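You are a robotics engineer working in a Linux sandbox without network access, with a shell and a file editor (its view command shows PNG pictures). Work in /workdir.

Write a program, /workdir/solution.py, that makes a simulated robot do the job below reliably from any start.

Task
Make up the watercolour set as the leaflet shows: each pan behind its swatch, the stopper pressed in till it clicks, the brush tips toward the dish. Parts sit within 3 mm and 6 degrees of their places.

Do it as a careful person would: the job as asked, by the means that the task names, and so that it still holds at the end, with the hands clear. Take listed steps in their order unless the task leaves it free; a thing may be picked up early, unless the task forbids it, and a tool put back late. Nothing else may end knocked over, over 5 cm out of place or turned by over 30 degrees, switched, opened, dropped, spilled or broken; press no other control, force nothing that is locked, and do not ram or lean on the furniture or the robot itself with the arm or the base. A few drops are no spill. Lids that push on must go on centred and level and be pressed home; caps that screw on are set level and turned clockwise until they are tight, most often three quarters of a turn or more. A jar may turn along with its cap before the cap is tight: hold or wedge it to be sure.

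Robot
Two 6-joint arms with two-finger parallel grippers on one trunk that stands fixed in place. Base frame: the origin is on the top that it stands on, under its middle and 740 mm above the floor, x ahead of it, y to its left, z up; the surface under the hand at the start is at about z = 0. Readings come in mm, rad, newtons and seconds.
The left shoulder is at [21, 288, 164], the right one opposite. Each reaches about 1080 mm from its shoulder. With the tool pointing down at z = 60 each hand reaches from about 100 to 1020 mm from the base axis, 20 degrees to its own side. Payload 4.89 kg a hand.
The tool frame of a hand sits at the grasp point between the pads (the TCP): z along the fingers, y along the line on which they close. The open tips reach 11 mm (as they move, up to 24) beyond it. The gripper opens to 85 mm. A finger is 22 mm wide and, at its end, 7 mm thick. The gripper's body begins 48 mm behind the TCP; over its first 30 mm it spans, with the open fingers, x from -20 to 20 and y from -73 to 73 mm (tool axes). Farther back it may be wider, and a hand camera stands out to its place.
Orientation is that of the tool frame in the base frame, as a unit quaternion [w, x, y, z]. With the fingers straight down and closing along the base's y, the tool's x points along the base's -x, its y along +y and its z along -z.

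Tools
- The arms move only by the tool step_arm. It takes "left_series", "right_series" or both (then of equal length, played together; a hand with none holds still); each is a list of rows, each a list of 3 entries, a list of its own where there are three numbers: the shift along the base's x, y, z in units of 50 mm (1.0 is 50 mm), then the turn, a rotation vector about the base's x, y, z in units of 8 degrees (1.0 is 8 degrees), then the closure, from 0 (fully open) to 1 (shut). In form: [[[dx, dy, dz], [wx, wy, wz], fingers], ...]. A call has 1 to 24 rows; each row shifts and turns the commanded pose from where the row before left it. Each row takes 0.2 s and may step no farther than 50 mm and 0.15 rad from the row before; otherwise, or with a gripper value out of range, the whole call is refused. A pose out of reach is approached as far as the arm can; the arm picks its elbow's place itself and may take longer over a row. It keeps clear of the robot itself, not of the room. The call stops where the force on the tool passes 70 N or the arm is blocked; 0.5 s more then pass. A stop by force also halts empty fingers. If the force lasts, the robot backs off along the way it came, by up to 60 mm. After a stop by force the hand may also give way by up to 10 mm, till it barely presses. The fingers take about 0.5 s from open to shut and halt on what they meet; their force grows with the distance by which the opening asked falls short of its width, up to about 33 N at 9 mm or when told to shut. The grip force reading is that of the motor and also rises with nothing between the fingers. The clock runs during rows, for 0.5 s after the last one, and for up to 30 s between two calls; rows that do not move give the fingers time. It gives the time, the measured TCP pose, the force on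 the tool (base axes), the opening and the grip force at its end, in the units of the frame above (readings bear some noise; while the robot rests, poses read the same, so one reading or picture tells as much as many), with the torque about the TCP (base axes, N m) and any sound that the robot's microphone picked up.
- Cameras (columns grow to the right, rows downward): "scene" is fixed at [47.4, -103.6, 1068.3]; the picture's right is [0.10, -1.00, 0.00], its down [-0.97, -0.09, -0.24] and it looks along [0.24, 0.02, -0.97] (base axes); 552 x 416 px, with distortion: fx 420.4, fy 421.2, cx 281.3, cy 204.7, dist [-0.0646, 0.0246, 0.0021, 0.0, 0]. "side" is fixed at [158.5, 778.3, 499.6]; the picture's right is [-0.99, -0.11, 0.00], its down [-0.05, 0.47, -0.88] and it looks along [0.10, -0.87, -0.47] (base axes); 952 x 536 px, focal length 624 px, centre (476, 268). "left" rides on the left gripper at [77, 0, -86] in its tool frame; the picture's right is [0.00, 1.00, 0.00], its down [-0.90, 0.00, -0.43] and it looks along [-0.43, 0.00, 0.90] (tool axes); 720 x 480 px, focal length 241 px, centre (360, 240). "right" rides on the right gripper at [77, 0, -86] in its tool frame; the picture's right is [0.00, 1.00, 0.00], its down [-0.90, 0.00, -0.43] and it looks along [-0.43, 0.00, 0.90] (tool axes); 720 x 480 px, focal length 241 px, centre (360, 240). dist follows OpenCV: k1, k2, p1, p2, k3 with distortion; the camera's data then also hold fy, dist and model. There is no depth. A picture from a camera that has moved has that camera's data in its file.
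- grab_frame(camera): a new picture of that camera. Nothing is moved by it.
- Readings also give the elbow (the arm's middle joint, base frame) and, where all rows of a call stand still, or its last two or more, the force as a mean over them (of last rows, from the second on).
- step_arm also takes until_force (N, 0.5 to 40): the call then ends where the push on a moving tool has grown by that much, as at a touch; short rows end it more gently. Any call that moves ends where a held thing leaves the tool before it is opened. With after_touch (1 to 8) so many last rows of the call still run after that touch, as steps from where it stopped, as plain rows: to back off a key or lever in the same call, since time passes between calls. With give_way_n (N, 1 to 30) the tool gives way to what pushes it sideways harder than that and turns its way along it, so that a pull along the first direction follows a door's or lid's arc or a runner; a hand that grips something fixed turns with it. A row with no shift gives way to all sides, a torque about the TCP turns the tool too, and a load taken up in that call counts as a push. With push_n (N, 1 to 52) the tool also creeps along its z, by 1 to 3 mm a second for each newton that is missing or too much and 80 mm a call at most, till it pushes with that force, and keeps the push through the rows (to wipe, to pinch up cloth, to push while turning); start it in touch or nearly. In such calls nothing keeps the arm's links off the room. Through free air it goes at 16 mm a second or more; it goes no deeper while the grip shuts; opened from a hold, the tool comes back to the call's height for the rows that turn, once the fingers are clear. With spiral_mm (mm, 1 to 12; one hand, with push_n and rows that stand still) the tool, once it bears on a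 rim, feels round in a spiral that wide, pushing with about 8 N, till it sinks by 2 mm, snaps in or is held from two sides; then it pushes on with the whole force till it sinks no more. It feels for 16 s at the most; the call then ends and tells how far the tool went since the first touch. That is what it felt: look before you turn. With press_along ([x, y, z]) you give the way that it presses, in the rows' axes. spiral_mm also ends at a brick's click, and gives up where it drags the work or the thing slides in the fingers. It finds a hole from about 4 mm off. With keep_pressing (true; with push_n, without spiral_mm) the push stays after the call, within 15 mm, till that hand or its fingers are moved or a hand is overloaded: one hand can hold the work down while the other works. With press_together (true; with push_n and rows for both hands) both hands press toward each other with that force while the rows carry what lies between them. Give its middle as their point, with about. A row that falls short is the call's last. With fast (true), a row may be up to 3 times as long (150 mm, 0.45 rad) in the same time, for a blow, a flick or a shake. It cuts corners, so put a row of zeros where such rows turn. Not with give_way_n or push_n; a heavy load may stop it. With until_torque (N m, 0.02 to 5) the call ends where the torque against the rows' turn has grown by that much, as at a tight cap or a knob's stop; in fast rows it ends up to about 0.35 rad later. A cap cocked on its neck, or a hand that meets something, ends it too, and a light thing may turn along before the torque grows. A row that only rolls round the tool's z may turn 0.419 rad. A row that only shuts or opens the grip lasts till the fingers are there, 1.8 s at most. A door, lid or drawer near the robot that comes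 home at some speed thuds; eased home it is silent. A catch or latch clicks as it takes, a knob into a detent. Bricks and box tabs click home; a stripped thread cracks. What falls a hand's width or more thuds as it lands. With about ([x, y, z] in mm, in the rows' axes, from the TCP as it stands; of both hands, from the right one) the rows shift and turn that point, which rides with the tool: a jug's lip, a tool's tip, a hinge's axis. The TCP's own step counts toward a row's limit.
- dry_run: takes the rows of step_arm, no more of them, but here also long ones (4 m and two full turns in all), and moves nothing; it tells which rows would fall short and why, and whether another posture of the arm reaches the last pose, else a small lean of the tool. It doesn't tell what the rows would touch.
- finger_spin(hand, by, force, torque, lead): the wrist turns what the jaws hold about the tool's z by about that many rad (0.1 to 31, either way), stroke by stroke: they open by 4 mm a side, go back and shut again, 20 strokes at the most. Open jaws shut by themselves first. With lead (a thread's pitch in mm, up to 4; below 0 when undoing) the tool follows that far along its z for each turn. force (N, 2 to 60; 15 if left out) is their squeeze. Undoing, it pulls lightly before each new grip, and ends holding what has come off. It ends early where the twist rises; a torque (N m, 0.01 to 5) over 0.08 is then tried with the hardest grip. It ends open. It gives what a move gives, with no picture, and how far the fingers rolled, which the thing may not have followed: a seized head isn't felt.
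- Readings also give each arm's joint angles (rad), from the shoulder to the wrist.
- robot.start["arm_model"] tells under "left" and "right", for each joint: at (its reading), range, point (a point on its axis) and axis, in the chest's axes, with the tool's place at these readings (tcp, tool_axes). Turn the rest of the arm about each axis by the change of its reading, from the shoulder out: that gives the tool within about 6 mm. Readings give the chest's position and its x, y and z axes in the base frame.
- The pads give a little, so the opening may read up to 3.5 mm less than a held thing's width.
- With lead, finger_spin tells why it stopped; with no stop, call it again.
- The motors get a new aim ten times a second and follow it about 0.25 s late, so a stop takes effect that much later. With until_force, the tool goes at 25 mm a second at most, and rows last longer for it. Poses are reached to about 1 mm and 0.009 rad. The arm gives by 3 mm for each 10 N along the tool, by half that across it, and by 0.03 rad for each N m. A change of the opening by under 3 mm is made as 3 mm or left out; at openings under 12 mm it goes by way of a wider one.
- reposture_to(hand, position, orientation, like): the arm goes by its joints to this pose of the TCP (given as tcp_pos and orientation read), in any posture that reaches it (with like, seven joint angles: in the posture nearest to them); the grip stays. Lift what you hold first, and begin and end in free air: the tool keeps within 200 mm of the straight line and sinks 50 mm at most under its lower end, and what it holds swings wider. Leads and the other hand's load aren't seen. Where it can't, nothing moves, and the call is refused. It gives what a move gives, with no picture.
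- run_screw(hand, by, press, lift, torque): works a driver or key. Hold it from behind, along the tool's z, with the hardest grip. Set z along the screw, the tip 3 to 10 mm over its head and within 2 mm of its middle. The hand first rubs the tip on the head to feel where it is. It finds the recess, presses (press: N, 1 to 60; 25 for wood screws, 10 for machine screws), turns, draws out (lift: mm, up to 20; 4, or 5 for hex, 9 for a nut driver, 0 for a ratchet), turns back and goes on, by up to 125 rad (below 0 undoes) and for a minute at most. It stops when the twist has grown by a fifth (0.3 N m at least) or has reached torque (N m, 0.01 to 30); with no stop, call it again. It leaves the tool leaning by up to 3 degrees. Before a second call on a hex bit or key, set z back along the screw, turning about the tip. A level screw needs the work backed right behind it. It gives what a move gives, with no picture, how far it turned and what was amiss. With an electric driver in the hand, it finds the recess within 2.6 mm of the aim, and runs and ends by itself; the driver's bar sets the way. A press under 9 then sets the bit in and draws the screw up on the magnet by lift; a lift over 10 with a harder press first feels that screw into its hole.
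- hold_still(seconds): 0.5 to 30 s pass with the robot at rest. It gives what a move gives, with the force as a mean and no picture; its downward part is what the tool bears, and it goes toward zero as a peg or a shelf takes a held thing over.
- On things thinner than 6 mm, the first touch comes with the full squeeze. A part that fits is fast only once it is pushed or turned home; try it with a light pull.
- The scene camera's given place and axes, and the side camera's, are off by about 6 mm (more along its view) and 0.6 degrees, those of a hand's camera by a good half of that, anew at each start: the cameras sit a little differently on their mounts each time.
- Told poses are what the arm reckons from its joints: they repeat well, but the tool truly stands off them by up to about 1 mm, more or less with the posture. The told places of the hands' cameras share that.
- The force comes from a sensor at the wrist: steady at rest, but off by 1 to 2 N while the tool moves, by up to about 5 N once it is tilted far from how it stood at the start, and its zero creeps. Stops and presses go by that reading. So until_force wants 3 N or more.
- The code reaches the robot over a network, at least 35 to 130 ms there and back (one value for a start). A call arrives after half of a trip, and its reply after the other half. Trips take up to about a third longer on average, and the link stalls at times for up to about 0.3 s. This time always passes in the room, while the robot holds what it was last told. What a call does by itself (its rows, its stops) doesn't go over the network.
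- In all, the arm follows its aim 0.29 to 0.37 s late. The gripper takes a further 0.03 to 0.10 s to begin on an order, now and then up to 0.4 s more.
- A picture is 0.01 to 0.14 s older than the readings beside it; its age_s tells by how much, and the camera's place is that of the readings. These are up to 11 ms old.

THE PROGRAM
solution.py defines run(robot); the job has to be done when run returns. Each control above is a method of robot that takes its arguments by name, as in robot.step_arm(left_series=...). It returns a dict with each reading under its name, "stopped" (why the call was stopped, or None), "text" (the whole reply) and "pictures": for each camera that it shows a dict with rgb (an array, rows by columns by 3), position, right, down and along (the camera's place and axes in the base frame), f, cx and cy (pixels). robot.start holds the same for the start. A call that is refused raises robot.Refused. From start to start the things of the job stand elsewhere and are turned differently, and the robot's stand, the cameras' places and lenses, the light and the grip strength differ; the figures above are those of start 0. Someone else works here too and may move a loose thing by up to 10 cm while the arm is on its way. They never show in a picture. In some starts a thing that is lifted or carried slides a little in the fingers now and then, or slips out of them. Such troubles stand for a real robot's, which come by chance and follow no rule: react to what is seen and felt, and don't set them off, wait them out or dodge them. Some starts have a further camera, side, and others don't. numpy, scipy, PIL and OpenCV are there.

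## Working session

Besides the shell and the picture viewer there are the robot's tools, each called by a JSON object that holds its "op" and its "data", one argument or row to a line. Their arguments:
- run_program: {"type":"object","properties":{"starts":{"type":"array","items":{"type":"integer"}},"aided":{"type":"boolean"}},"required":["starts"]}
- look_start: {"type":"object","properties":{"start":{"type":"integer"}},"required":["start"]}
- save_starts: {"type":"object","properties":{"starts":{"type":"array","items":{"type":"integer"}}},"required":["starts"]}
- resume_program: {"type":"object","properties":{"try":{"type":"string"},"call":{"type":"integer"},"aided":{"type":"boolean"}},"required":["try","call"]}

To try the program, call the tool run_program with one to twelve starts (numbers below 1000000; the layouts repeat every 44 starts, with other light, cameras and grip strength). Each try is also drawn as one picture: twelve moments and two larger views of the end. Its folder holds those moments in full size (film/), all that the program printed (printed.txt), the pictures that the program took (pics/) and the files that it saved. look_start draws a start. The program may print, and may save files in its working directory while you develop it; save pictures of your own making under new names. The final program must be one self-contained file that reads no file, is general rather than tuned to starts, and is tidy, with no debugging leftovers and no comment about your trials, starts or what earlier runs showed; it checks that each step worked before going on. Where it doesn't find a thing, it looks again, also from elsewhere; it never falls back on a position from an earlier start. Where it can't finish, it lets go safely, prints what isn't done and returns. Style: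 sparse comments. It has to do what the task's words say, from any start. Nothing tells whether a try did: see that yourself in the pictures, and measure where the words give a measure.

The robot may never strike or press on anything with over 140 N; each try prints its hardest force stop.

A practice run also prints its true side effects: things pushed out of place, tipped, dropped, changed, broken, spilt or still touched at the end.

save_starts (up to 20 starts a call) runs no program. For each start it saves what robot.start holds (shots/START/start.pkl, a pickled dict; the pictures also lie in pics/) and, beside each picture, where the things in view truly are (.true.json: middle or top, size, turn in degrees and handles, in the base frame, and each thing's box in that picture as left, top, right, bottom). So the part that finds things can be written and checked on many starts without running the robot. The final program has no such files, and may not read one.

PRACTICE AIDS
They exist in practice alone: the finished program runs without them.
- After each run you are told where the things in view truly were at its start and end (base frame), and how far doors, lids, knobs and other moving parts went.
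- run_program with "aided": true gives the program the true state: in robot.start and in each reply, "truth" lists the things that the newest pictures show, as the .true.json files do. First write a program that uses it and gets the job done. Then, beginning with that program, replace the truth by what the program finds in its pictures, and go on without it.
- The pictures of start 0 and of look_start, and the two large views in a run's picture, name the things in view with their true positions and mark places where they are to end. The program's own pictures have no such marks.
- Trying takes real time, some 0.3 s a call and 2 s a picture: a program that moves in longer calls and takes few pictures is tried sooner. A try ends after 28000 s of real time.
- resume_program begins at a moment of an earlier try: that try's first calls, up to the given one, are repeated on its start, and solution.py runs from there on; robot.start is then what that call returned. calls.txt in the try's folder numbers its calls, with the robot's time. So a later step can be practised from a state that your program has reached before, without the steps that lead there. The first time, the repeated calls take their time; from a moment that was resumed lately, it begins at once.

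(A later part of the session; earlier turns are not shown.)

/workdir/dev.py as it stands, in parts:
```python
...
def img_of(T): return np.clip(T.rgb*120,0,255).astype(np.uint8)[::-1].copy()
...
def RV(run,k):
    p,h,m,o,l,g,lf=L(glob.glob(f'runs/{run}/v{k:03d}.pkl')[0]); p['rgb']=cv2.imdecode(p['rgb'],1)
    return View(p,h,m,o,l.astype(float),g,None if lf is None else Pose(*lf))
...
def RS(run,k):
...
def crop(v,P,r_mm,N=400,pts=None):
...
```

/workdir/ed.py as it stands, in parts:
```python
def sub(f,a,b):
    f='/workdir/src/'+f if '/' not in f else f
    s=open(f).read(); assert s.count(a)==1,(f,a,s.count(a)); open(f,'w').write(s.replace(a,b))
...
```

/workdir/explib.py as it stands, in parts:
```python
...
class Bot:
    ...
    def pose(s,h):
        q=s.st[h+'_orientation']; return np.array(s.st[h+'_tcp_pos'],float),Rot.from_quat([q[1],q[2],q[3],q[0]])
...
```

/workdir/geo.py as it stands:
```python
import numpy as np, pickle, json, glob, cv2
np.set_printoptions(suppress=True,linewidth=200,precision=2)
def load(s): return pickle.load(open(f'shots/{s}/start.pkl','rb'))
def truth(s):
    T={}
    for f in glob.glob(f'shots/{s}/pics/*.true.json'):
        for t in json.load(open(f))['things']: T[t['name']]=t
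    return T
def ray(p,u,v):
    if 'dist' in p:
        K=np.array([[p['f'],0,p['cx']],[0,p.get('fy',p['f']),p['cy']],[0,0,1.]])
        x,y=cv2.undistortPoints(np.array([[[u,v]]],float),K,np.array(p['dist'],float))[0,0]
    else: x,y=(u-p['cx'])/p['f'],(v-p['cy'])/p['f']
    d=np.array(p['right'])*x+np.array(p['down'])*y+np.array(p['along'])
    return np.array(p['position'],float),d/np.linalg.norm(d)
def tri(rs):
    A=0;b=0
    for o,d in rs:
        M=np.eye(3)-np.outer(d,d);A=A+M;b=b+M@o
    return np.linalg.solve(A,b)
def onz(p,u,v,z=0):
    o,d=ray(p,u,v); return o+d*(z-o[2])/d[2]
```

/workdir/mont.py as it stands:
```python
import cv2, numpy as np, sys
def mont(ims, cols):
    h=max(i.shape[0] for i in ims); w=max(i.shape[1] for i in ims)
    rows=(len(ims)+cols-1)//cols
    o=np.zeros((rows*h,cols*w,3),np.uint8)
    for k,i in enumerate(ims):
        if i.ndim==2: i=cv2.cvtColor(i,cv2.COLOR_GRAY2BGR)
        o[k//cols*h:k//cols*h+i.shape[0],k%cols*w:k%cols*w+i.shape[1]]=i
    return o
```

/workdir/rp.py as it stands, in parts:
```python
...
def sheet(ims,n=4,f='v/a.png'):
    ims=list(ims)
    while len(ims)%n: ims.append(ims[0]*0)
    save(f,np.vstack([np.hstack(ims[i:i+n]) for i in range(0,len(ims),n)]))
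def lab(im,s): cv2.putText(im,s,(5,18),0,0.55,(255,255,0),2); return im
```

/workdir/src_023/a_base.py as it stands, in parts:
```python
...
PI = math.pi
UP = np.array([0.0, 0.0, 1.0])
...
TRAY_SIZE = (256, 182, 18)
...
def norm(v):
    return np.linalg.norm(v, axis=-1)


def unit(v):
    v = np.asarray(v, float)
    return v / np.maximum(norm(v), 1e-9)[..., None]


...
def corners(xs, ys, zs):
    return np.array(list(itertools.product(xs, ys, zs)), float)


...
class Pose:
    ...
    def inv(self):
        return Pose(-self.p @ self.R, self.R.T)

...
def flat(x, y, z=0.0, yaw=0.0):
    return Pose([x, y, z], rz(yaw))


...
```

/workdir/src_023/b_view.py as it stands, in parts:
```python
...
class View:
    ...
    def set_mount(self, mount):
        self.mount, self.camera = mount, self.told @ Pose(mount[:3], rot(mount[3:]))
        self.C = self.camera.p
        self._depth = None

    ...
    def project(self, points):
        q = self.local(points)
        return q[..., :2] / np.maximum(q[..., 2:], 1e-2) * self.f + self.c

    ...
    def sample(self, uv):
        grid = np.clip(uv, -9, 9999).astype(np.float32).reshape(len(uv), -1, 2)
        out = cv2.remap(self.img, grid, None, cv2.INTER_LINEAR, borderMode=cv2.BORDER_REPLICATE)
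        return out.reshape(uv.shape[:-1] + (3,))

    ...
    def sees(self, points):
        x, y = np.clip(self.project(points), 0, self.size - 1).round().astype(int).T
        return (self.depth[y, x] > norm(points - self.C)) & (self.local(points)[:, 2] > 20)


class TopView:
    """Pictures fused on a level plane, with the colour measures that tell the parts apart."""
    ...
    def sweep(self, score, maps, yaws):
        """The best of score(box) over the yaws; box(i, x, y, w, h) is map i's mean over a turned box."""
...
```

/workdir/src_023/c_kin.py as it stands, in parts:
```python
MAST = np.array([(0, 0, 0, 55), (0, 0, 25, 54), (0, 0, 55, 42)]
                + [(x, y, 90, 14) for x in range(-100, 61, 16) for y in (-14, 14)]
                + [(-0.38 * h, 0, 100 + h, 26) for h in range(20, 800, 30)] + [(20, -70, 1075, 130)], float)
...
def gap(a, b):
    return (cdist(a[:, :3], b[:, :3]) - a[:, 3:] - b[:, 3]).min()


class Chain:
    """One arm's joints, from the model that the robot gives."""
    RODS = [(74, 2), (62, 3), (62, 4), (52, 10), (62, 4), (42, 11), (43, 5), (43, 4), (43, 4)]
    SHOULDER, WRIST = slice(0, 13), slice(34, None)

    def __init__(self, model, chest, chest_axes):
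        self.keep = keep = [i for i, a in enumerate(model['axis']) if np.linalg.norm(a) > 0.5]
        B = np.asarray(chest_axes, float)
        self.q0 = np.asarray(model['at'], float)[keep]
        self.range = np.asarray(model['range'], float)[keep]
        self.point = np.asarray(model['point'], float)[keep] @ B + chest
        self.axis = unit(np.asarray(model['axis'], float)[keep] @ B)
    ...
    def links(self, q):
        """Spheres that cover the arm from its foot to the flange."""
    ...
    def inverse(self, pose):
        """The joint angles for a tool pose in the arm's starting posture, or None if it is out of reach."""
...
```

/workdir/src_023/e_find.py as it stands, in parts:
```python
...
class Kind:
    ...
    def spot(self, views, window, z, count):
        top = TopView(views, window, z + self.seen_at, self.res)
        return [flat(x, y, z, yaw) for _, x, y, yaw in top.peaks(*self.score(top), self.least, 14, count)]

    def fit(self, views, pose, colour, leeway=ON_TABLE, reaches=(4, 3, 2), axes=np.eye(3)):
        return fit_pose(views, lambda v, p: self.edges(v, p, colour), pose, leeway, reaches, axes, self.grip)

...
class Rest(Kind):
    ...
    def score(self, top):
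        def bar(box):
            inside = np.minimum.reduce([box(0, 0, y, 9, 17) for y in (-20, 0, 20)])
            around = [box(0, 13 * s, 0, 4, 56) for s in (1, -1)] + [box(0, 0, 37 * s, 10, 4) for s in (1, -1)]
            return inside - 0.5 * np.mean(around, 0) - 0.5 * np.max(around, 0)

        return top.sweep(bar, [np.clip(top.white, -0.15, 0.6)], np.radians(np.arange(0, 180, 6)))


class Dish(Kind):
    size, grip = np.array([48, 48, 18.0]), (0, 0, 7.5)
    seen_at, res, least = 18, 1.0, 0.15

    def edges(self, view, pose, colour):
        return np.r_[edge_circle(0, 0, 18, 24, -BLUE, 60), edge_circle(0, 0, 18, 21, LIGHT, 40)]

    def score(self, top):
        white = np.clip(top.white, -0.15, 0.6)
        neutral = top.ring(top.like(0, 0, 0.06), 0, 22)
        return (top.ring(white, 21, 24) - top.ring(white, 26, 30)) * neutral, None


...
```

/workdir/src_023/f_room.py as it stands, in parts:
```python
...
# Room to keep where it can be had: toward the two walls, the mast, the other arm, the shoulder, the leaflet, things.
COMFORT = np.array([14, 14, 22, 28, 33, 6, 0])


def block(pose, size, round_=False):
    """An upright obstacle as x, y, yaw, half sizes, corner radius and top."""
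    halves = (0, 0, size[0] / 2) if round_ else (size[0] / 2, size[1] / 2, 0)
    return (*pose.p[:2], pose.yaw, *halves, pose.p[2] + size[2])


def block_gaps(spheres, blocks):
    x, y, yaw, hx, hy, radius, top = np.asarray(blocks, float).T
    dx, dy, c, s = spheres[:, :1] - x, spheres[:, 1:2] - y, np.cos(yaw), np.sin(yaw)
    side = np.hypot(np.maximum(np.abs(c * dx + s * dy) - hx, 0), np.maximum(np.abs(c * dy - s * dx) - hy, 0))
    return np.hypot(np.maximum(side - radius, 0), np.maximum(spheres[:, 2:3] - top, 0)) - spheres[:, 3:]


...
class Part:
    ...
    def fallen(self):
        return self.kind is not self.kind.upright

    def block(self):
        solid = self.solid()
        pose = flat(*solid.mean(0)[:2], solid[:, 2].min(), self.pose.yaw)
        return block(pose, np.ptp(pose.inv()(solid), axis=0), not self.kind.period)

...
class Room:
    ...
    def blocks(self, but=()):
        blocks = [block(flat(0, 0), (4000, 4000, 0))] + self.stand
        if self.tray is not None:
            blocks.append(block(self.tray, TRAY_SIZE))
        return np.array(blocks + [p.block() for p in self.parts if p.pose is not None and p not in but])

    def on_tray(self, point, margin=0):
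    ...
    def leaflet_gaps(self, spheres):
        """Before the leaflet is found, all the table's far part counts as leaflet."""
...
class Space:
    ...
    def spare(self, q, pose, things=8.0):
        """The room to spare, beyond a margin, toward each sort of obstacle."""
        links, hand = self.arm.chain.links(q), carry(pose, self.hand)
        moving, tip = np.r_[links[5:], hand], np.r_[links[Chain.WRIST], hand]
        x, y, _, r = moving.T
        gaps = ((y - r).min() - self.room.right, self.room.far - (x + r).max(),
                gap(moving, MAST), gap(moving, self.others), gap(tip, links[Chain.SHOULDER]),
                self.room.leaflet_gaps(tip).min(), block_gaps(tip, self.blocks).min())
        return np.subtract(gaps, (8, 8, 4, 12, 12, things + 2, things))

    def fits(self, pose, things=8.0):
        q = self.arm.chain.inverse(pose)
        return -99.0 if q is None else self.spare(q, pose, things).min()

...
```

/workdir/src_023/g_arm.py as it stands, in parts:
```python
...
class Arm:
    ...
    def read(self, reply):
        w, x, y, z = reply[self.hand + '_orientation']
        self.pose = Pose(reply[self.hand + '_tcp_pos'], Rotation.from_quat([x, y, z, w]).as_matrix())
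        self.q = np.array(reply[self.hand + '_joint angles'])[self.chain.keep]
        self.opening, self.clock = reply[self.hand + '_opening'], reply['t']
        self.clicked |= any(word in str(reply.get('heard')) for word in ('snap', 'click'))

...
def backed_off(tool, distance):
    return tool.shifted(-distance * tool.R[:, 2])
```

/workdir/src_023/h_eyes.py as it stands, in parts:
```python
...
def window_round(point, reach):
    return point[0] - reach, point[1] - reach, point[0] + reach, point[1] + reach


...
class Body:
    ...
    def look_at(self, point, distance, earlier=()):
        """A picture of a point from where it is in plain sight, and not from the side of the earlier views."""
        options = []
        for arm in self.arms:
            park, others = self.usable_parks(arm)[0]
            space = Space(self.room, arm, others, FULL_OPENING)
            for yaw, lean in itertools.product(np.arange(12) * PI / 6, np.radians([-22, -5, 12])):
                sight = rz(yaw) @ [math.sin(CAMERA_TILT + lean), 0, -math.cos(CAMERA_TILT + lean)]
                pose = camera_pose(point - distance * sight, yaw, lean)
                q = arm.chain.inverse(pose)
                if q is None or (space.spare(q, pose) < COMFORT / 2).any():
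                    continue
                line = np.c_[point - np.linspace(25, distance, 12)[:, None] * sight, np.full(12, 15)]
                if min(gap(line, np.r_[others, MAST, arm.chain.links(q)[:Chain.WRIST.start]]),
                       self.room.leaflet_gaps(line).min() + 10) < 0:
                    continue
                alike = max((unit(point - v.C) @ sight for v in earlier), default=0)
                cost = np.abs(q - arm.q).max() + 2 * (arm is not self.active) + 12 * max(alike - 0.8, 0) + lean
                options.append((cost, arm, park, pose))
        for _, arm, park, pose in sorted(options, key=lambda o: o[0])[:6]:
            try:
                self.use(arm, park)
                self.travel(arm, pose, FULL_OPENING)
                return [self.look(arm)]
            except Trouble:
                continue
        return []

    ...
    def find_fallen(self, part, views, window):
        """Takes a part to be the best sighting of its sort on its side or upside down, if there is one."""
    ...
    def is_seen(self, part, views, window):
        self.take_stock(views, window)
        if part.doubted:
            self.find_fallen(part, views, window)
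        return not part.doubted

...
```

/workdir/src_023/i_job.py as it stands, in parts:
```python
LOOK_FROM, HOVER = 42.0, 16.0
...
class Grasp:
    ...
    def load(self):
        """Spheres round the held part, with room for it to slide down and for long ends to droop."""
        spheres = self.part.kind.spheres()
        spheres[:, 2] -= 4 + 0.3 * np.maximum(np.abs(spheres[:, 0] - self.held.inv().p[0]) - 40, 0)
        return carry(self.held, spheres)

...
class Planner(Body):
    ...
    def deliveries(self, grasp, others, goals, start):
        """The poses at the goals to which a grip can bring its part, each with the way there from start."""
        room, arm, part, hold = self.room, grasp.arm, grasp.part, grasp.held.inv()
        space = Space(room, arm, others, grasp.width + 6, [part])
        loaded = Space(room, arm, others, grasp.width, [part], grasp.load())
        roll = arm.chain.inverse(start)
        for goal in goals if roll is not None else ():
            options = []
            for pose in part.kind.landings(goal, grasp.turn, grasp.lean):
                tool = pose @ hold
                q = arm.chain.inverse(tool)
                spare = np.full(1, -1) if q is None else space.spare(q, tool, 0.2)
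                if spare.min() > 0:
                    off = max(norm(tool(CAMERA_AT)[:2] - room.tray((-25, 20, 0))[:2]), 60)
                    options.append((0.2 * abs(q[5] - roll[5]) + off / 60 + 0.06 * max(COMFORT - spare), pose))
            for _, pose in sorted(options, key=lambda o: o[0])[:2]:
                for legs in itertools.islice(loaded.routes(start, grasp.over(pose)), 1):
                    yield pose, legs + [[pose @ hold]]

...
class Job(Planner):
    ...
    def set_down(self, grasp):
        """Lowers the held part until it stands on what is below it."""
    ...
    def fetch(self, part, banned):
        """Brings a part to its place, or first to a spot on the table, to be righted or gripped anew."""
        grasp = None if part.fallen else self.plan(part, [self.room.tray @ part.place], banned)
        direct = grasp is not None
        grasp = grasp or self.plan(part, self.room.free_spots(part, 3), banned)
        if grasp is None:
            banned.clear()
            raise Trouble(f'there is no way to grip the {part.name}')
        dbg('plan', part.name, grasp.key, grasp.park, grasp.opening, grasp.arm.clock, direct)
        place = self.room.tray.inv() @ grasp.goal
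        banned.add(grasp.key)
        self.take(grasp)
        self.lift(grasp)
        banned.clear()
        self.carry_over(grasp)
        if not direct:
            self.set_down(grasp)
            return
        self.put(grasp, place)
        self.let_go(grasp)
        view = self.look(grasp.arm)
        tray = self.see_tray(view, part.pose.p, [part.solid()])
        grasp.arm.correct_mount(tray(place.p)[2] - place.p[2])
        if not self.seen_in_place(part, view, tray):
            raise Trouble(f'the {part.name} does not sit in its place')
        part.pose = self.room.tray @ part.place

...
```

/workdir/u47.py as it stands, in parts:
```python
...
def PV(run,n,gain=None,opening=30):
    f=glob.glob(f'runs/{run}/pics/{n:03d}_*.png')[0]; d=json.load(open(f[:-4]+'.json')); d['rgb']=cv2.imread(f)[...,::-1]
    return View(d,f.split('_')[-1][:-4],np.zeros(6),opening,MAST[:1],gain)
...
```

```bash
cd /workdir && ls runs/023_start6029/pics | grep png | sort -n | awk -F_ '$1>=685 && $1<=760' | tr '\n' ' '; echo; for r in 018_start44 018_start51; do echo == $r; grep -n -B6 -A12 "fallen.*rest" runs/$r/printed.txt | cut -c1-200; done
```

```text
685_right.png 690_right.png 695_right.png 702_right.png 705_right.png 710_right.png 715_right.png 731_left.png 737_left.png 744_left.png 751_left.png 758_right.png 
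== 018_start44
209-[s27] plan left rest ('right', -90, 0) 0 27.0 670.3 True
210-[v95] pre left rest 1.0 70 [-0.14  0.32  0.  ]
211-grip 14.1 [-0.4  1.3  1.8] at [-0.3  -0.15 -0.05]
212-[v96] held 1.0 [-0.24  0.18 32.35] bias [ 0.01  0.05 -0.19] [ 0.31 -0.02  0.03]
213-STOP 685.5 [286.6 -91.   81.6] stopped in row 14 (right hand): the held thing left the tool; the commanded pose is now the measured one
214-left rest: stopped in row 14 (right hand): the held thing left the tool; the commanded pose is now the measured one
215:[s28] [v97] [v98] fallen left rest [24. 62. 14.] [ 304.1  -109.91   18.  ] 34.3 0.0 0.88 [ 0.   -0.29]
216-[s29] plan left rest ('right', -90, 0) 0 31.0 692.7 False
217-[v99] pre left rest 0.93 142 [ 0.09 -0.17 -0.  ]
218-grip 23.9 [-0.8  1.1  2.2] at [ 0.26 -0.18 -0.3 ]
219-[v100] held 0.91 [-0.34  0.05 29.82] bias [0.   0.01 0.02] [ 0.06  0.01 -0.01]
220-[s30] plan left rest ('right', 180, 34) 0 75.0 720.7 False
221-[v101] pre left rest 0.91 138 [ 0.32 -0.83 -0.  ]
222-grip 61.9 [-0.8 -0.7  2.2] at [0.36 0.49 0.68]
223-[v102] held 0.86 [ 3.48  0.15 31.58] bias [-0.01  0.    0.02] [ 0.01  0.06 -0.02]
224-[s31] plan left rest ('left', -90, 0) 0 27.0 636.2 True
225-[v103] pre left rest 1.0 70 [ 0.26 -0.68  0.  ]
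226-grip 14.1 [ 0.1 -0.2  0.1] at [ 0.53 -0.22 -0.1 ]
227-[v104] held 0.98 [-0.15 -0.37 32.72] bias [-0.    0.03 -0.12] [0.22 0.02 0.02]
== 018_start51
225-[s28] plan right rest ('right', 0, 0) 0 75.0 596.7 True
226-[v100] pre right rest 1.0 70 [-0.19  0.06  0.  ]
227-grip 62.0 [-0.3  0.1  2.8] at [0.23 0.33 1.01]
228-[v101] held 1.0 [ 0.21 -0.36 27.49] bias [-0.09 -0.   -0.12] [ 0.01  0.56 -0.  ]
229-DROP right rest [413.09 -16.76  49.91] on tray
230-right rest: test drop
231:[s29] [v102] [v103] fallen right rest [24. 62. 14.] [475.51 -13.32  -0.  ] 17.73 0.0 0.85 [ 0.   -0.23]
232-[s30] plan right rest ('right', 0, 0) 0 75.0 623.6 False
233-[v104] pre right rest 0.84 128 [-0.04 -0.06 -0.  ]
234-grip 62.0 [ 0.  -0.1  0.5] at [-0.04  0.16 -0.14]
235-[v105] held 0.73 [-0.28  0.75 19.77] bias [0.01 0.01 0.05] [-0.01 -0.09  0.01]
236-[s31] plan right rest ('right', 180, 34) 0 75.0 645.5 False
237-[v106] pre right rest 0.85 129 [-1.49  1.   -0.  ]
238-grip 62.0 [-0.3  0.   0.3] at [ 0.13 -0.18  0.04]
239-[v107] held 0.83 [ 2.35  0.47 31.97] bias [-0.    0.   -0.06] [ 0.02 -0.    0.04]
240-[s32] plan right rest ('right', -90, 0) 0 27.0 673.3 True
241-[v108] pre right rest 1.0 70 [-0.83  0.49 -0.  ]
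242-grip 13.9 [0.7 0.3 0.6] at [ 0.72  0.1  -0.25]
243-[v109] held 0.98 [ 0.11  0.63 32.84] bias [-0.01  0.03 -0.09] [ 0.21  0.   -0.03]
```

```bash
cd /workdir && cat > u49.py <<'EOF'
from u47 import *
import dev
SIDE=REST.fallen[0]
print([f.size for f in REST.fallen])
def cases():
    out=[]
    for run,ks,P in (('018_start44',(97,98,99),flat(304.1,-109.9,18,np.radians(34.3))),('018_start51',(102,103,104),flat(475.5,-13.3,0,np.radians(17.7)))):
        for k in ks:
            v=RV(run,k); out.append((run[-2:]+f' v{k}',v,SIDE.fit([v],P,None,reaches=(6,3,2))))
    for run,sn,k in (('018_start44',30,101),('018_start51',31,106)):
        J=RS(run,sn); p=[p for p in J.room.parts if p.fallen][0]; v=RV(run,k); out.append((run[-2:]+f' v{k}',v,SIDE.fit([v],p.pose,None,reaches=(6,3,2))))
    run='023_start6029'; g=PV(run,int(sorted(glob.glob(f"runs/{run}/pics/0[01][1-9]_right.png"))[0][-13:-10])).gain
    for n,op in ((702,85),(705,85),(710,31)):
        v=PV(run,n,g,op); c=[]
        for z in (0,18):
            c+=[SIDE.fit([v],q,None,reaches=(6,3,2)) for q in SIDE.spot([v],window_round((200,-170),120),z,4)]
        out.append((f'6029 {n}',v,max(c,key=lambda f:f.support*(f.count>20))))
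    return out
if __name__=='__main__':
    ims=[]
    for name,v,f in cases():
        print(name,f.pose.p,np.degrees(f.pose.yaw),f.support,f.count)
        ims.append(lab(crop(v,f.pose(SIDE.grip),42,330),name))
    sheet(ims,4)
EOF
python u49.py
```

```text
[array([24., 62., 14.]), array([24., 14., 62.]), array([14., 62., 24.])]Traceback (most recent call last):
  File "/workdir/u49.py", line 21, in <module>
    for name,v,f in cases():
                    ~~~~~^^
  File "/workdir/u49.py", line 12, in cases
    run='023_start6029'; g=PV(run,int(sorted(glob.glob(f"runs/{run}/pics/0[01][1-9]_right.png"))[0][-13:-10])).gain
                                      ~~~~~~~~~~~~~~~~~~~~~~~~~~~~~~~~~~~~~~~~~~~~~~~~~~~~~~~~~~^^^
IndexError: list index out of range
```

View /workdir/v/a.png

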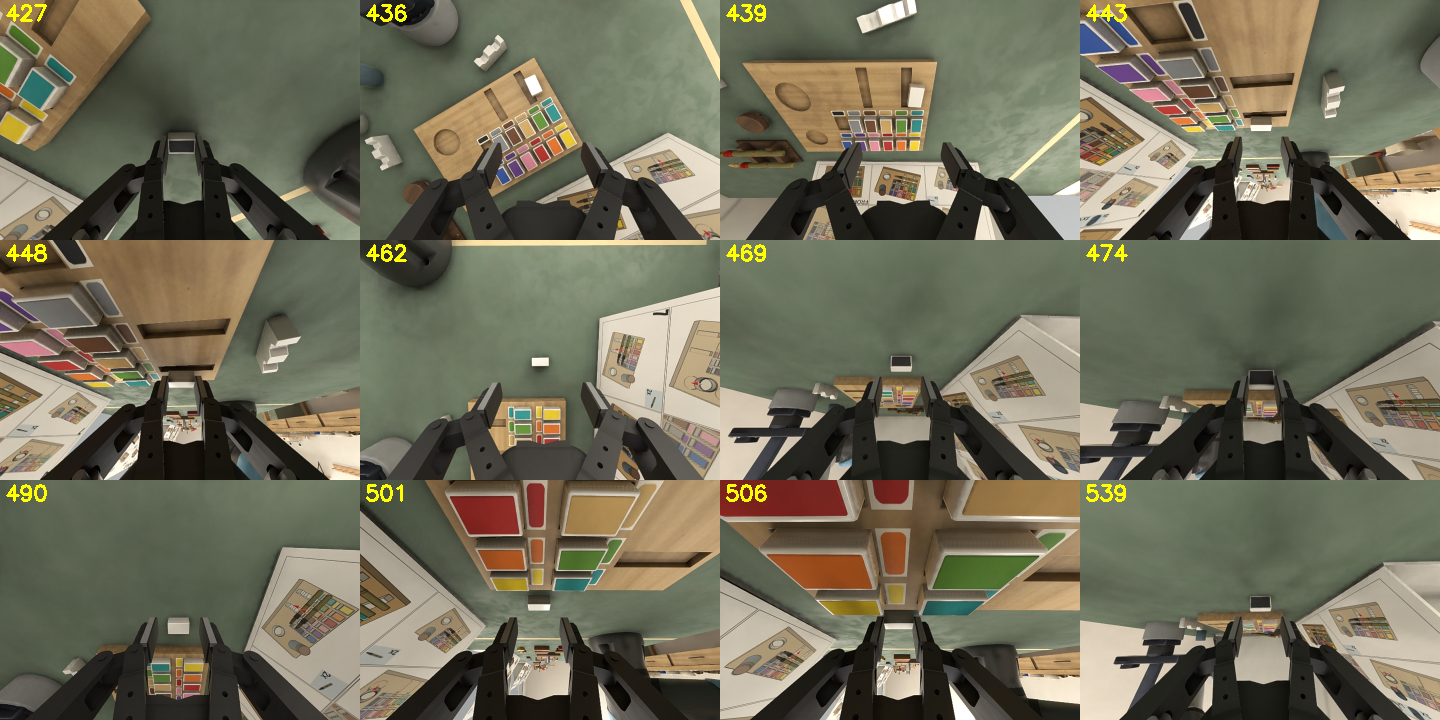

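```bash
cd /workdir && python - <<'EOF'
s=open('u49.py').read()
s=s.replace('''g=PV(run,int(sorted(glob.glob(f"runs/{run}/pics/0[01][1-9]_right.png"))[0][-13:-10])).gain''','g=PV(run,685).gain')
open('u49.py','w').write(s)
EOF
python u49.py
```

```text
[array([24., 62., 14.]), array([24., 14., 62.]), array([14., 62., 24.])]
44 v97 [ 304.07 -109.83   18.  ] 34.346133516476286 0.8857142857142857 124
44 v98 [ 304.14 -110.02   18.  ] 34.22570131961354 0.868421052631579 132
44 v99 [ 304.19 -110.08   18.  ] 34.22279259312038 0.9342105263157895 142
51 v102 [475.5  -13.37   0.  ] 17.916357356396894 0.8355263157894737 127
51 v103 [475.52 -13.27   0.  ] 17.617400660191056 0.868421052631579 132
51 v104 [475.47 -13.38  -0.  ] 17.707921925369433 0.8421052631578947 128
44 v101 [301.08 159.17  -0.  ] 89.8319162580613 0.9078947368421053 138
51 v106 [178.36   0.47  -0.  ] -90.75824838871003 0.8486842105263158 129
6029 702 [ 181.84 -218.64   -0.  ] 79.25458357648479 0.7571428571428571 106
6029 705 [ 181.86 -218.63   -0.  ] 79.43898112291708 0.6857142857142857 96
6029 710 [ 174.39 -216.45   -0.  ] 79.60351842046977 0.4338235294117647 59
```

View /workdir/v/a.png

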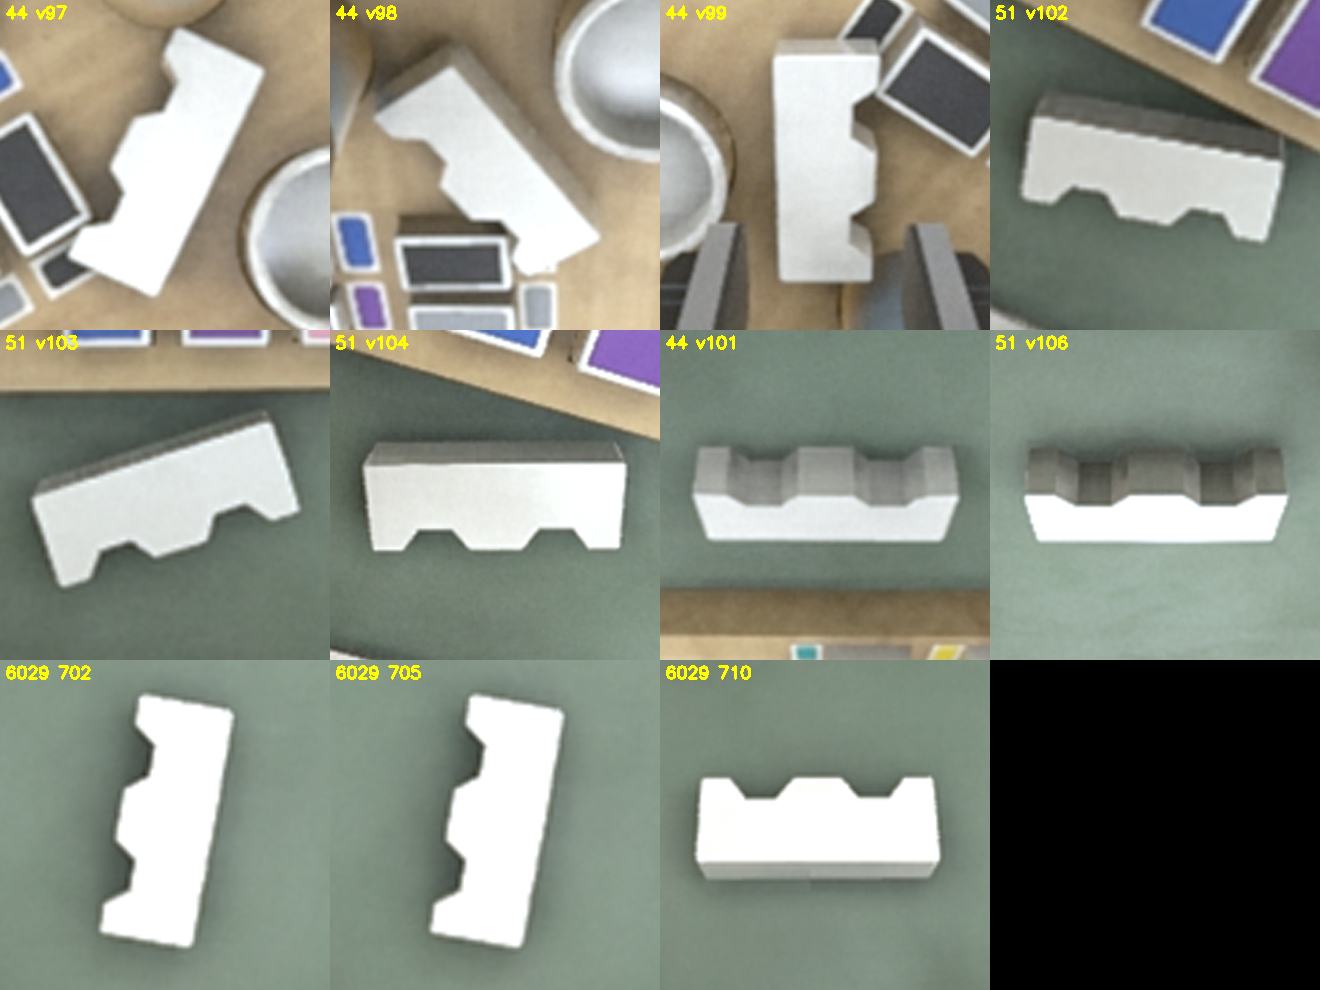

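```bash
cd /workdir && python - <<'EOF'
from ed import *
sub('e_find.py','''        return top.sweep(bar, [np.clip(top.white, -0.15, 0.6)], np.radians(np.arange(0, 180, 6)))
''','''        return top.sweep(bar, [np.clip(top.white, -0.15, 0.6)], np.radians(np.arange(0, 180, 6)))

    @staticmethod
    def notches(views, pose):
        """Above 0 where the notches show as bands of light and dark, below 0 where the rest is plain there."""
        bands, y = [], np.linspace(-27, 27, 37)
        for v in views:
            x, _, z = unit(pose.inv()(v.C) - 24 * UP)
            line = pose(corners((0,), y, (24,)) if z > abs(x) else corners((7 * np.sign(x),), y, (21.5,)))
            seen = v.sees(line)
            if seen.sum() > 18 and max(z, abs(x)) > 0.3:
                light = np.log(v.sample(v.project(line[seen]))).mean(1)
                bands.append(np.std(light - np.polyval(np.polyfit(y[seen], light, 2), y[seen])))
        return np.mean(bands) - 0.045 if bands else 0.0
''')
EOF
cat > u50.py <<'EOF'
from u49 import *
for name,v,f in cases():
    print(name,[round(REST.notches([v],f.pose@flat(0,0,0,a)@SIDE.frame)+.045,3) for a in (0,PI)])
rows=[]
for d in sorted(glob.glob('runs/01[69]_*')+glob.glob('runs/020_*')+glob.glob('runs/021_*')):
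    run=d[5:]
    if not glob.glob(d+'/s000.pkl'): continue
    J=RS(run,0)
    for k in range(12):
        v=RV(run,k); a=[a for a in J.arms if a.hand==v.hand][0]; v.leaflet=J.room.leaflet; v.set_mount(a.mount)
        for p in J.room.parts:
            if p.kind is REST and p.pose is not None and v.sees(p.pose(np.array([[0,0,22.]])))[0]:
                f=REST.fit([v],p.pose,None)
                n=REST.notches([v],f.pose)
                if n and f.support>.5: rows.append((norm(v.C-p.pose.p),n+.045,unit(v.C-p.pose.p)[2]))
rows=np.array(rows); pickle.dump(rows,open('/tmp/rows.pkl','wb'))
for a,b in ((0,260),(260,320),(320,380),(380,450),(450,900)):
    r=rows[(rows[:,0]>a)&(rows[:,0]<=b),1]; print(a,b,len(r),np.round(np.percentile(r,[0,2,10,50,90]),3).tolist())
EOF
python u50.py
```

```text
[array([24., 62., 14.]), array([24., 14., 62.]), array([14., 62., 24.])]
44 v97 [np.float64(0.596), np.float64(0.012)]
44 v98 [np.float64(0.496), np.float64(0.011)]
44 v99 [np.float64(0.551), np.float64(0.016)]
51 v102 [np.float64(0.495), np.float64(0.007)]
51 v103 [np.float64(0.571), np.float64(0.009)]
51 v104 [np.float64(0.539), np.float64(0.01)]
44 v101 [np.float64(0.152), np.float64(0.009)]
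51 v106 [np.float64(0.242), np.float64(0.009)]
6029 702 [np.float64(0.005), np.float64(0.687)]
6029 705 [np.float64(0.005), np.float64(0.687)]
6029 710 [np.float64(0.06), np.float64(0.498)]
0 260 31 [0.034, 0.044, 0.068, 0.096, 0.125]
260 320 115 [0.053, 0.068, 0.086, 0.124, 0.167]
320 380 170 [0.046, 0.059, 0.073, 0.114, 0.173]
380 450 80 [0.047, 0.049, 0.061, 0.09, 0.144]
450 900 55 [0.043, 0.045, 0.062, 0.111, 0.2]
```

```bash
cd /workdir && python - <<'EOF'
from ed import *
sub('e_find.py','''        return np.mean(bands) - 0.045 if bands else 0.0
''','''        return np.mean(bands) - 0.035 if bands else 0.0

    def fit(self, views, *args, **options):
        fit = super().fit(views, *args, **options)
        fit.support *= self.notches(views, fit.pose) >= 0
        return fit

    def shows_top(self, views, pose, colour):
        return self.notches(views, pose) if pose.tilt > 1 else super().shows_top(views, pose, colour)
''')
sub('h_eyes.py','''                alike = max((unit(point - v.C) @ sight for v in earlier), default=0)
                cost = np.abs(q - arm.q).max() + 2 * (arm is not self.active) + 12 * max(alike - 0.8, 0) + lean
                options.append((cost, arm, park, pose))''','''                alike = max((unit(point - v.C) @ sight for v in earlier), default=0)
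                cost = np.abs(q - arm.q).max() + 2 * (arm is not self.active) + lean
                options.append((cost + 12 * max(alike - 0.8, 0) + 20 * (alike > 0.95), arm, park, pose))''')
sub('c_kin.py','''    SHOULDER, WRIST = slice(0, 13), slice(34, None)''','''    SHOULDER, FOREARM, WRIST = slice(0, 13), slice(26, None), slice(34, None)''')
sub('f_room.py','''        moving, tip = np.r_[links[5:], hand], np.r_[links[Chain.WRIST], hand]
        x, y, _, r = moving.T
        gaps = ((y - r).min() - self.room.right, self.room.far - (x + r).max(),
                gap(moving, MAST), gap(moving, self.others), gap(tip, links[Chain.SHOULDER]),
                self.room.leaflet_gaps(tip).min(), block_gaps(tip, self.blocks).min())''','''        moving, tip, forearm = np.r_[links[5:], hand], np.r_[links[Chain.WRIST], hand], links[Chain.FOREARM]
        x, y, _, r = moving.T
        gaps = ((y - r).min() - self.room.right, self.room.far - (x + r).max(),
                gap(moving, MAST), gap(moving, self.others), gap(tip, links[Chain.SHOULDER]),
                self.room.leaflet_gaps(np.r_[forearm, hand]).min(),
                block_gaps(np.r_[forearm + (0, 0, 0, 22), hand], self.blocks).min())''')
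sub('i_job.py','''                q = arm.chain.inverse(tool)
                spare = np.full(1, -1) if q is None else space.spare(q, tool, 0.2)
                if spare.min() > 0:''','''                q = arm.chain.inverse(tool)
                spare = np.full(1, -1) if q is None else space.spare(q, tool, 0.2)
                if spare.min() > 0 and space.fits(backed_off(tool, LOOK_FROM), 0.2) > 0:''')
EOF
python t9.py 0 1 5 9 11 14 15 19 20 25 30 > /tmp/t9_new.txt; diff <(sed 's/ ([0-9.]*s)//g; s/^START \([0-9]*\) [0-9.]*/START \1/' /tmp/t9_after.txt) <(sed 's/ ([0-9.]*s)//g; s/^START \([0-9]*\) [0-9.]*/START \1/' /tmp/t9_new.txt); python u34.py | cut -c1-150
```

```text
44 blue pan [20. 31. 15.] [441.  19.   0.] leaflet [455.  17.   0.]
     ('left', 0, 34) 0 44.0 -> [15. 31. 20.] [320. 300.   0.] 90  0.3 s
     ('left', 180, 34) 0 44.0 -> [20. 31. 15.] [320. 300.   0.] 90 up 0.2 s
46 pink pan [20. 31. 15.] [506. 102.  -0.] leaflet [533.  52.   0.]
     ('left', -90, 34) 0 33.0 -> [15. 20. 31.] [ 360. -220.    0.] -90  0.3 s
     ('right', 180, 34) 0 33.0 -> [20. 31. 15.] [200.  60.   0.] -90 up 0.2 s
46 purple pan [15. 20. 31.] [498. 137.  -0.] leaflet [533.  52.   0.]
     ('left', 0, 0) 0 33.0 -> [15. 20. 31.] [200.  60.   0.] 90  0.3 s
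     ('right', 180, 34) 0 33.0 -> [20. 31. 15.] [200.  60.   0.] -90 up 0.2 s
48 grey pan [20. 31. 15.] [338. 123.  18.] leaflet [538.  50.   0.]
     ('left', 0, 34) 0 44.0 -> [15. 31. 20.] [200. -40.   0.] 90  0.2 s
     ('left', 180, 34) 0 44.0 -> [20. 31. 15.] [200. -40.   0.] 180 up 0.2 s
48 pot [42. 40. 40.] [204.  -8.   0.] leaflet [538.  50.   0.]
     ('left', 0, 0) 0 53.0 -> [42. 40. 40.] [180.   0.   0.] -90  0.3 s
     ('left', 180, 34) 0 53.0 -> [40. 40. 42.] [180.  -0.   0.] -180 up 0.2 s
51 black pan [15. 31. 20.] [395. 175.   0.] leaflet [541.  32.   0.]
     ('left', 180, 34) 0 44.0 -> [20. 31. 15.] [200.   0.   0.] 180 up 0.1 s
51 stopper [40. 40. 20.] [ 401. -169.    0.] leaflet [541.  32.   0.]
     ('right', 15, 34) 0 53.0 -> [20. 40. 40.] [360. 200.   0.] 105  0.8 s
     ('right', 180, 34) 0 53.0 -> [40. 40. 20.] [180.   0.   0.] 180 up 0.2 s
51 left rest [24. 62. 14.] [340.  80.  25.] leaflet [541.  32.   0.]
     ('left', 180, 34) 0 75.0 -> [14. 62. 24.] [180.   0.   0.] 180 up 0.2 s
53 green pan [20. 31. 15.] [406. 124.  -0.] leaflet [516.  42.   0.]
     ('left', 180, 34) 0 44.0 -> [15. 31. 20.] [200. -40.   0.] 90  0.2 s
     ('left', 180, 34) 0 44.0 -> [20. 31. 15.] [200. -40.   0.] -180 up 0.1 s
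53 pot [42. 40. 40.] [ 312. -397.    0.] leaflet [516.  42.   0.]
     ('right', 0, -12) 0 53.0 -> [42. 40. 40.] [180. -40.   0.] 90  0.3 s
     ('left', 180, 34) 0 53.0 -> [40. 40. 42.] [180. -40.   0.] -180 up 0.2 s
55 green pan [20. 31. 15.] [316.  74.  17.] leaflet [441.  77.   0.]
     ('left', 90, 34) 0 33.0 -> [15. 20. 31.] [320. 200.   0.] 90  0.2 s
     ('left', 180, 34) 0 33.0 -> [20. 31. 15.] [320. 200.   0.] -180 up 0.2 s
```

```bash
cd /workdir && ls shots | wc -l && python - <<'EOF'
import json,glob,collections,numpy as np
D=collections.defaultdict(list)
f0=glob.glob('shots/*/pics/*.true.json')
print(len(f0)); print(open(f0[0]).read()[:500])
for f in f0:
    d=json.load(open(f))
    L=d if isinstance(d,list) else d.get('things',d)
    for t in L:
        p=t.get('middle') or t.get('top')
        D[t['name']].append(list(p)+list(t.get('size',[0,0,0])))
for k,v in D.items():
    v=np.array([x for x in v if len(x)==6]); 
    if len(v): print(k,len(v),v.min(0).round().tolist(),v.max(0).round().tolist())
EOF
```

```text
48
192
{"time_s": 0.0, "things": [{"name": "yellow paint pan", "centre": [486.0, 102.0, 8.0], "size": [20.0, 31.0, 15.0], "yaw": -130.0, "tilt": 0, "foot_top_z": [0.0, 15.0], "box": [371, 358, 399, 380]}, {"name": "orange paint pan", "centre": [292.0, 230.0, 8.0], "size": [20.0, 31.0, 15.0], "yaw": -77.0, "tilt": 0, "foot_top_z": [0.0, 15.0], "box": [554, 378, 584, 405]}, {"name": "red paint pan", "centre": [359.0, 184.0, 8.0], "size": [20.0, 31.0, 15.0], "yaw": -129.0, "tilt": 0, "foot_top_z": [0.0, 1Traceback (most recent call last):
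  File "<stdin>", line 10, in <module>
TypeError: 'NoneType' object is not iterable
```

```bash
cd /workdir && python - <<'EOF'
import json,glob,collections,numpy as np
D=collections.defaultdict(list)
for f in glob.glob('shots/*/pics/*.true.json'):
    for t in json.load(open(f))['things']:
        n=t['name']; n='pan' if 'paint pan' in n else n
        if 'centre' in t and 'size' in t: D[n].append(list(t['centre'])+list(t['size']))
for k,v in D.items():
    v=np.array(v); print(k,len(v),v.min(0).round().tolist(),v.max(0).round().tolist())
EOF
cat > u51.py <<'EOF'
from rp import *
ims=[]
for run in ('019_start45','019_start47','019_start52','020_start61','020_start67','016_start22'):
    J=RS(run,0); V=[RV(run,k) for k in range(12)]
    for v in V: v.leaflet=None; v.set_mount([a for a in J.arms if a.hand==v.hand][0].mount)
    T=TopView(V,(-100,-700,800,900),0,3); im=img_of(T)
    for y in (400,500,600): cv2.line(im,(0,im.shape[0]-int((y+700)/3)),(12,im.shape[0]-int((y+700)/3)),(255,0,0),1)
    ims.append(im)
sheet(ims,6)
EOF
python u51.py
```

```text
pan 2300 [81.0, -34.0, 8.0, 20.0, 31.0, 15.0] [556.0, 449.0, 8.0, 20.0, 31.0, 15.0]
mixing dish 192 [90.0, -399.0, 9.0, 48.0, 48.0, 18.0] [384.0, -146.0, 9.0, 48.0, 48.0, 18.0]
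water pot 192 [34.0, -481.0, 21.0, 40.0, 40.0, 42.0] [559.0, 167.0, 21.0, 40.0, 40.0, 42.0]
brush rest 196 [16.0, -460.0, 12.0, 14.0, 62.0, 24.0] [585.0, 109.0, 12.0, 14.0, 62.0, 24.0]
small cane brush 192 [343.0, -352.0, 24.0, 154.0, 14.0, 14.0] [443.0, -202.0, 24.0, 154.0, 14.0, 14.0]
```

View /workdir/v/a.png

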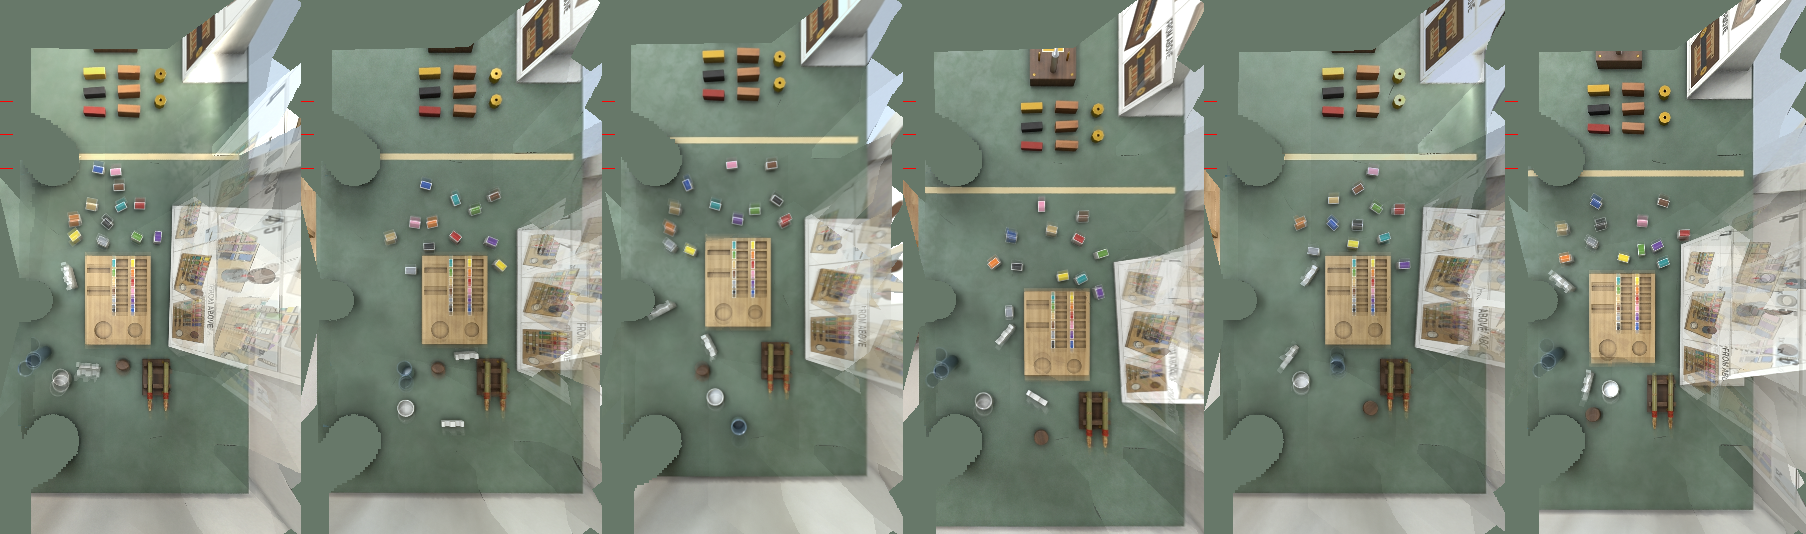

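```bash
cd /workdir && python - <<'EOF'
from ed import *
sub('f_room.py','''COMFORT = np.array([14, 14, 22, 28, 33, 6, 0])
''','''COMFORT = np.array([14, 14, 22, 28, 33, 6, 0])
# Room that is left to other people's things: the middle's x, how far it is to the left of the tray, and the size.
NEIGHBOURS = [(400, 840, (800, 600, 40)), (640, 940, (400, 600, 280))]
''')
sub('f_room.py','''            blocks.append(block(self.tray, TRAY_SIZE))
''','''            blocks.append(block(self.tray, TRAY_SIZE))
            blocks += [block(flat(x, self.tray.p[1] + y), size) for x, y, size in NEIGHBOURS]
''')
sub('i_job.py','''        if not direct:
            self.set_down(grasp)
            return
''','''        if not direct:
            self.set_down(grasp)
            part.doubted = True
            return
''')
EOF
python t9.py 0 1 5 9 11 14 15 19 20 25 30 > /tmp/t9_new.txt; diff <(sed 's/ ([0-9.]*s)//g; s/^START \([0-9]*\) [0-9.]*/START \1/' /tmp/t9_after.txt) <(sed 's/ ([0-9.]*s)//g; s/^START \([0-9]*\) [0-9.]*/START \1/' /tmp/t9_new.txt); python u34.py | cut -c1-150 | grep -c NONE; sed -n 1,60p st.py
```

```text
0
import re,sys,glob,numpy as np
np.set_printoptions(suppress=True,linewidth=200,precision=2)
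A=lambda s:np.array(s.split(),float)
for d in sorted(sum([glob.glob(f'runs/{r}_start*') for r in sys.argv[1:]],[]),key=lambda d:(d[:8],int(d.split('start')[1]))):
    out=[]; name=''; nd=n1=0
    for l in open(d+'/printed.txt'):
        v=re.findall(r'\[(v\d+)\]',l); 
        if v: lastv=v[-1]
        l=re.sub(r'\[[vs]\d+\] ','',l).strip()
        if m:=re.match(r'plan (.*?) \((.*?)\) (\d)',l): name=m[1]; key=m[2].replace("'","").replace(' ','')+'p'+m[3]
        elif m:=re.match(r'pre .*? ([\d.]+) \d+ \[(.*?)\]',l):
            if np.abs(A(m[2])).max()>2.2 or float(m[1])<0.7: out.append(f'{lastv} {name} pre {m[1]} {A(m[2])[:2].round(1)}')
        elif m:=re.match(r'held ([\d.]+)',l):
            if float(m[1])<0.6: out.append(f'{lastv} {name} held {m[1]}')
        elif m:=re.match(r'hand ([\d.]+) slid \[(.*?)\] \[(.*?)\]',l):
            if np.abs(A(m[2])).max()>1.2 or np.abs(A(m[3])).max()>3.5 or float(m[1])<0.58: out.append(f'{lastv} {name} hand {m[1]} slid {A(m[2]).round(1)} {A(m[3]).round()}')
        elif m:=re.match(r'tray ([\d.]+) \d+ \[(.*?)\]',l):
            if np.abs(A(m[2])).max()>2.2 or float(m[1])<0.8: out.append(f'{lastv} {name} tray {m[1]} {A(m[2]).round(1)}')
        elif m:=re.match(r'down (\d)',l):
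            nd+=m[1]=='0'; n1+=m[1]=='1'
            if int(m[1])>=3: out.append(f'{lastv} {name} down {m[1]}')
        elif m:=re.match(r'seated .*? ([\d.]+) \d+ \[(.*?)\] (.*)',l):
            if np.abs(A(m[2])).max()>1.5 or float(m[1])<0.5: out.append(f'{lastv} {l[:18]} seated {m[1]} {A(m[2]).round(1)} {m[3]}')
        elif l.startswith('STOP'):
            if 'as much as was asked' not in l: out.append(f'{lastv} {l[:150]}')
        elif l.startswith('SOUND'):
            if 'snap' not in l or name!='stopper': out.append(f'{lastv} {name} {l}')
        elif l and not re.match(r'stock|at |grip |end$|press|dry|final|zres',l): out.append(f'{lastv} ({key if name else ""}) {l[:130]}')
    print('==',d[5:],f'retries {n1}/{nd}'); 
    for o in out[:int(__import__("os").environ.get("N",25))]: print('   ',o)
```

```bash
cd /workdir && python - <<'EOF'
from ed import *
sub('i_job.py','''            part.doubted = True
            return
        self.put''','''            part.doubted = not part.fallen
            return
        self.put''')
sub('h_eyes.py','''        if part.doubted:
            self.find_fallen(part, views, window)''','''        if part.doubted and len(views) > 2:
            self.find_fallen(part, views, window)''')
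EOF
python build.py xdbg.py && cp -r src src_025
```

```text
(no output)
```

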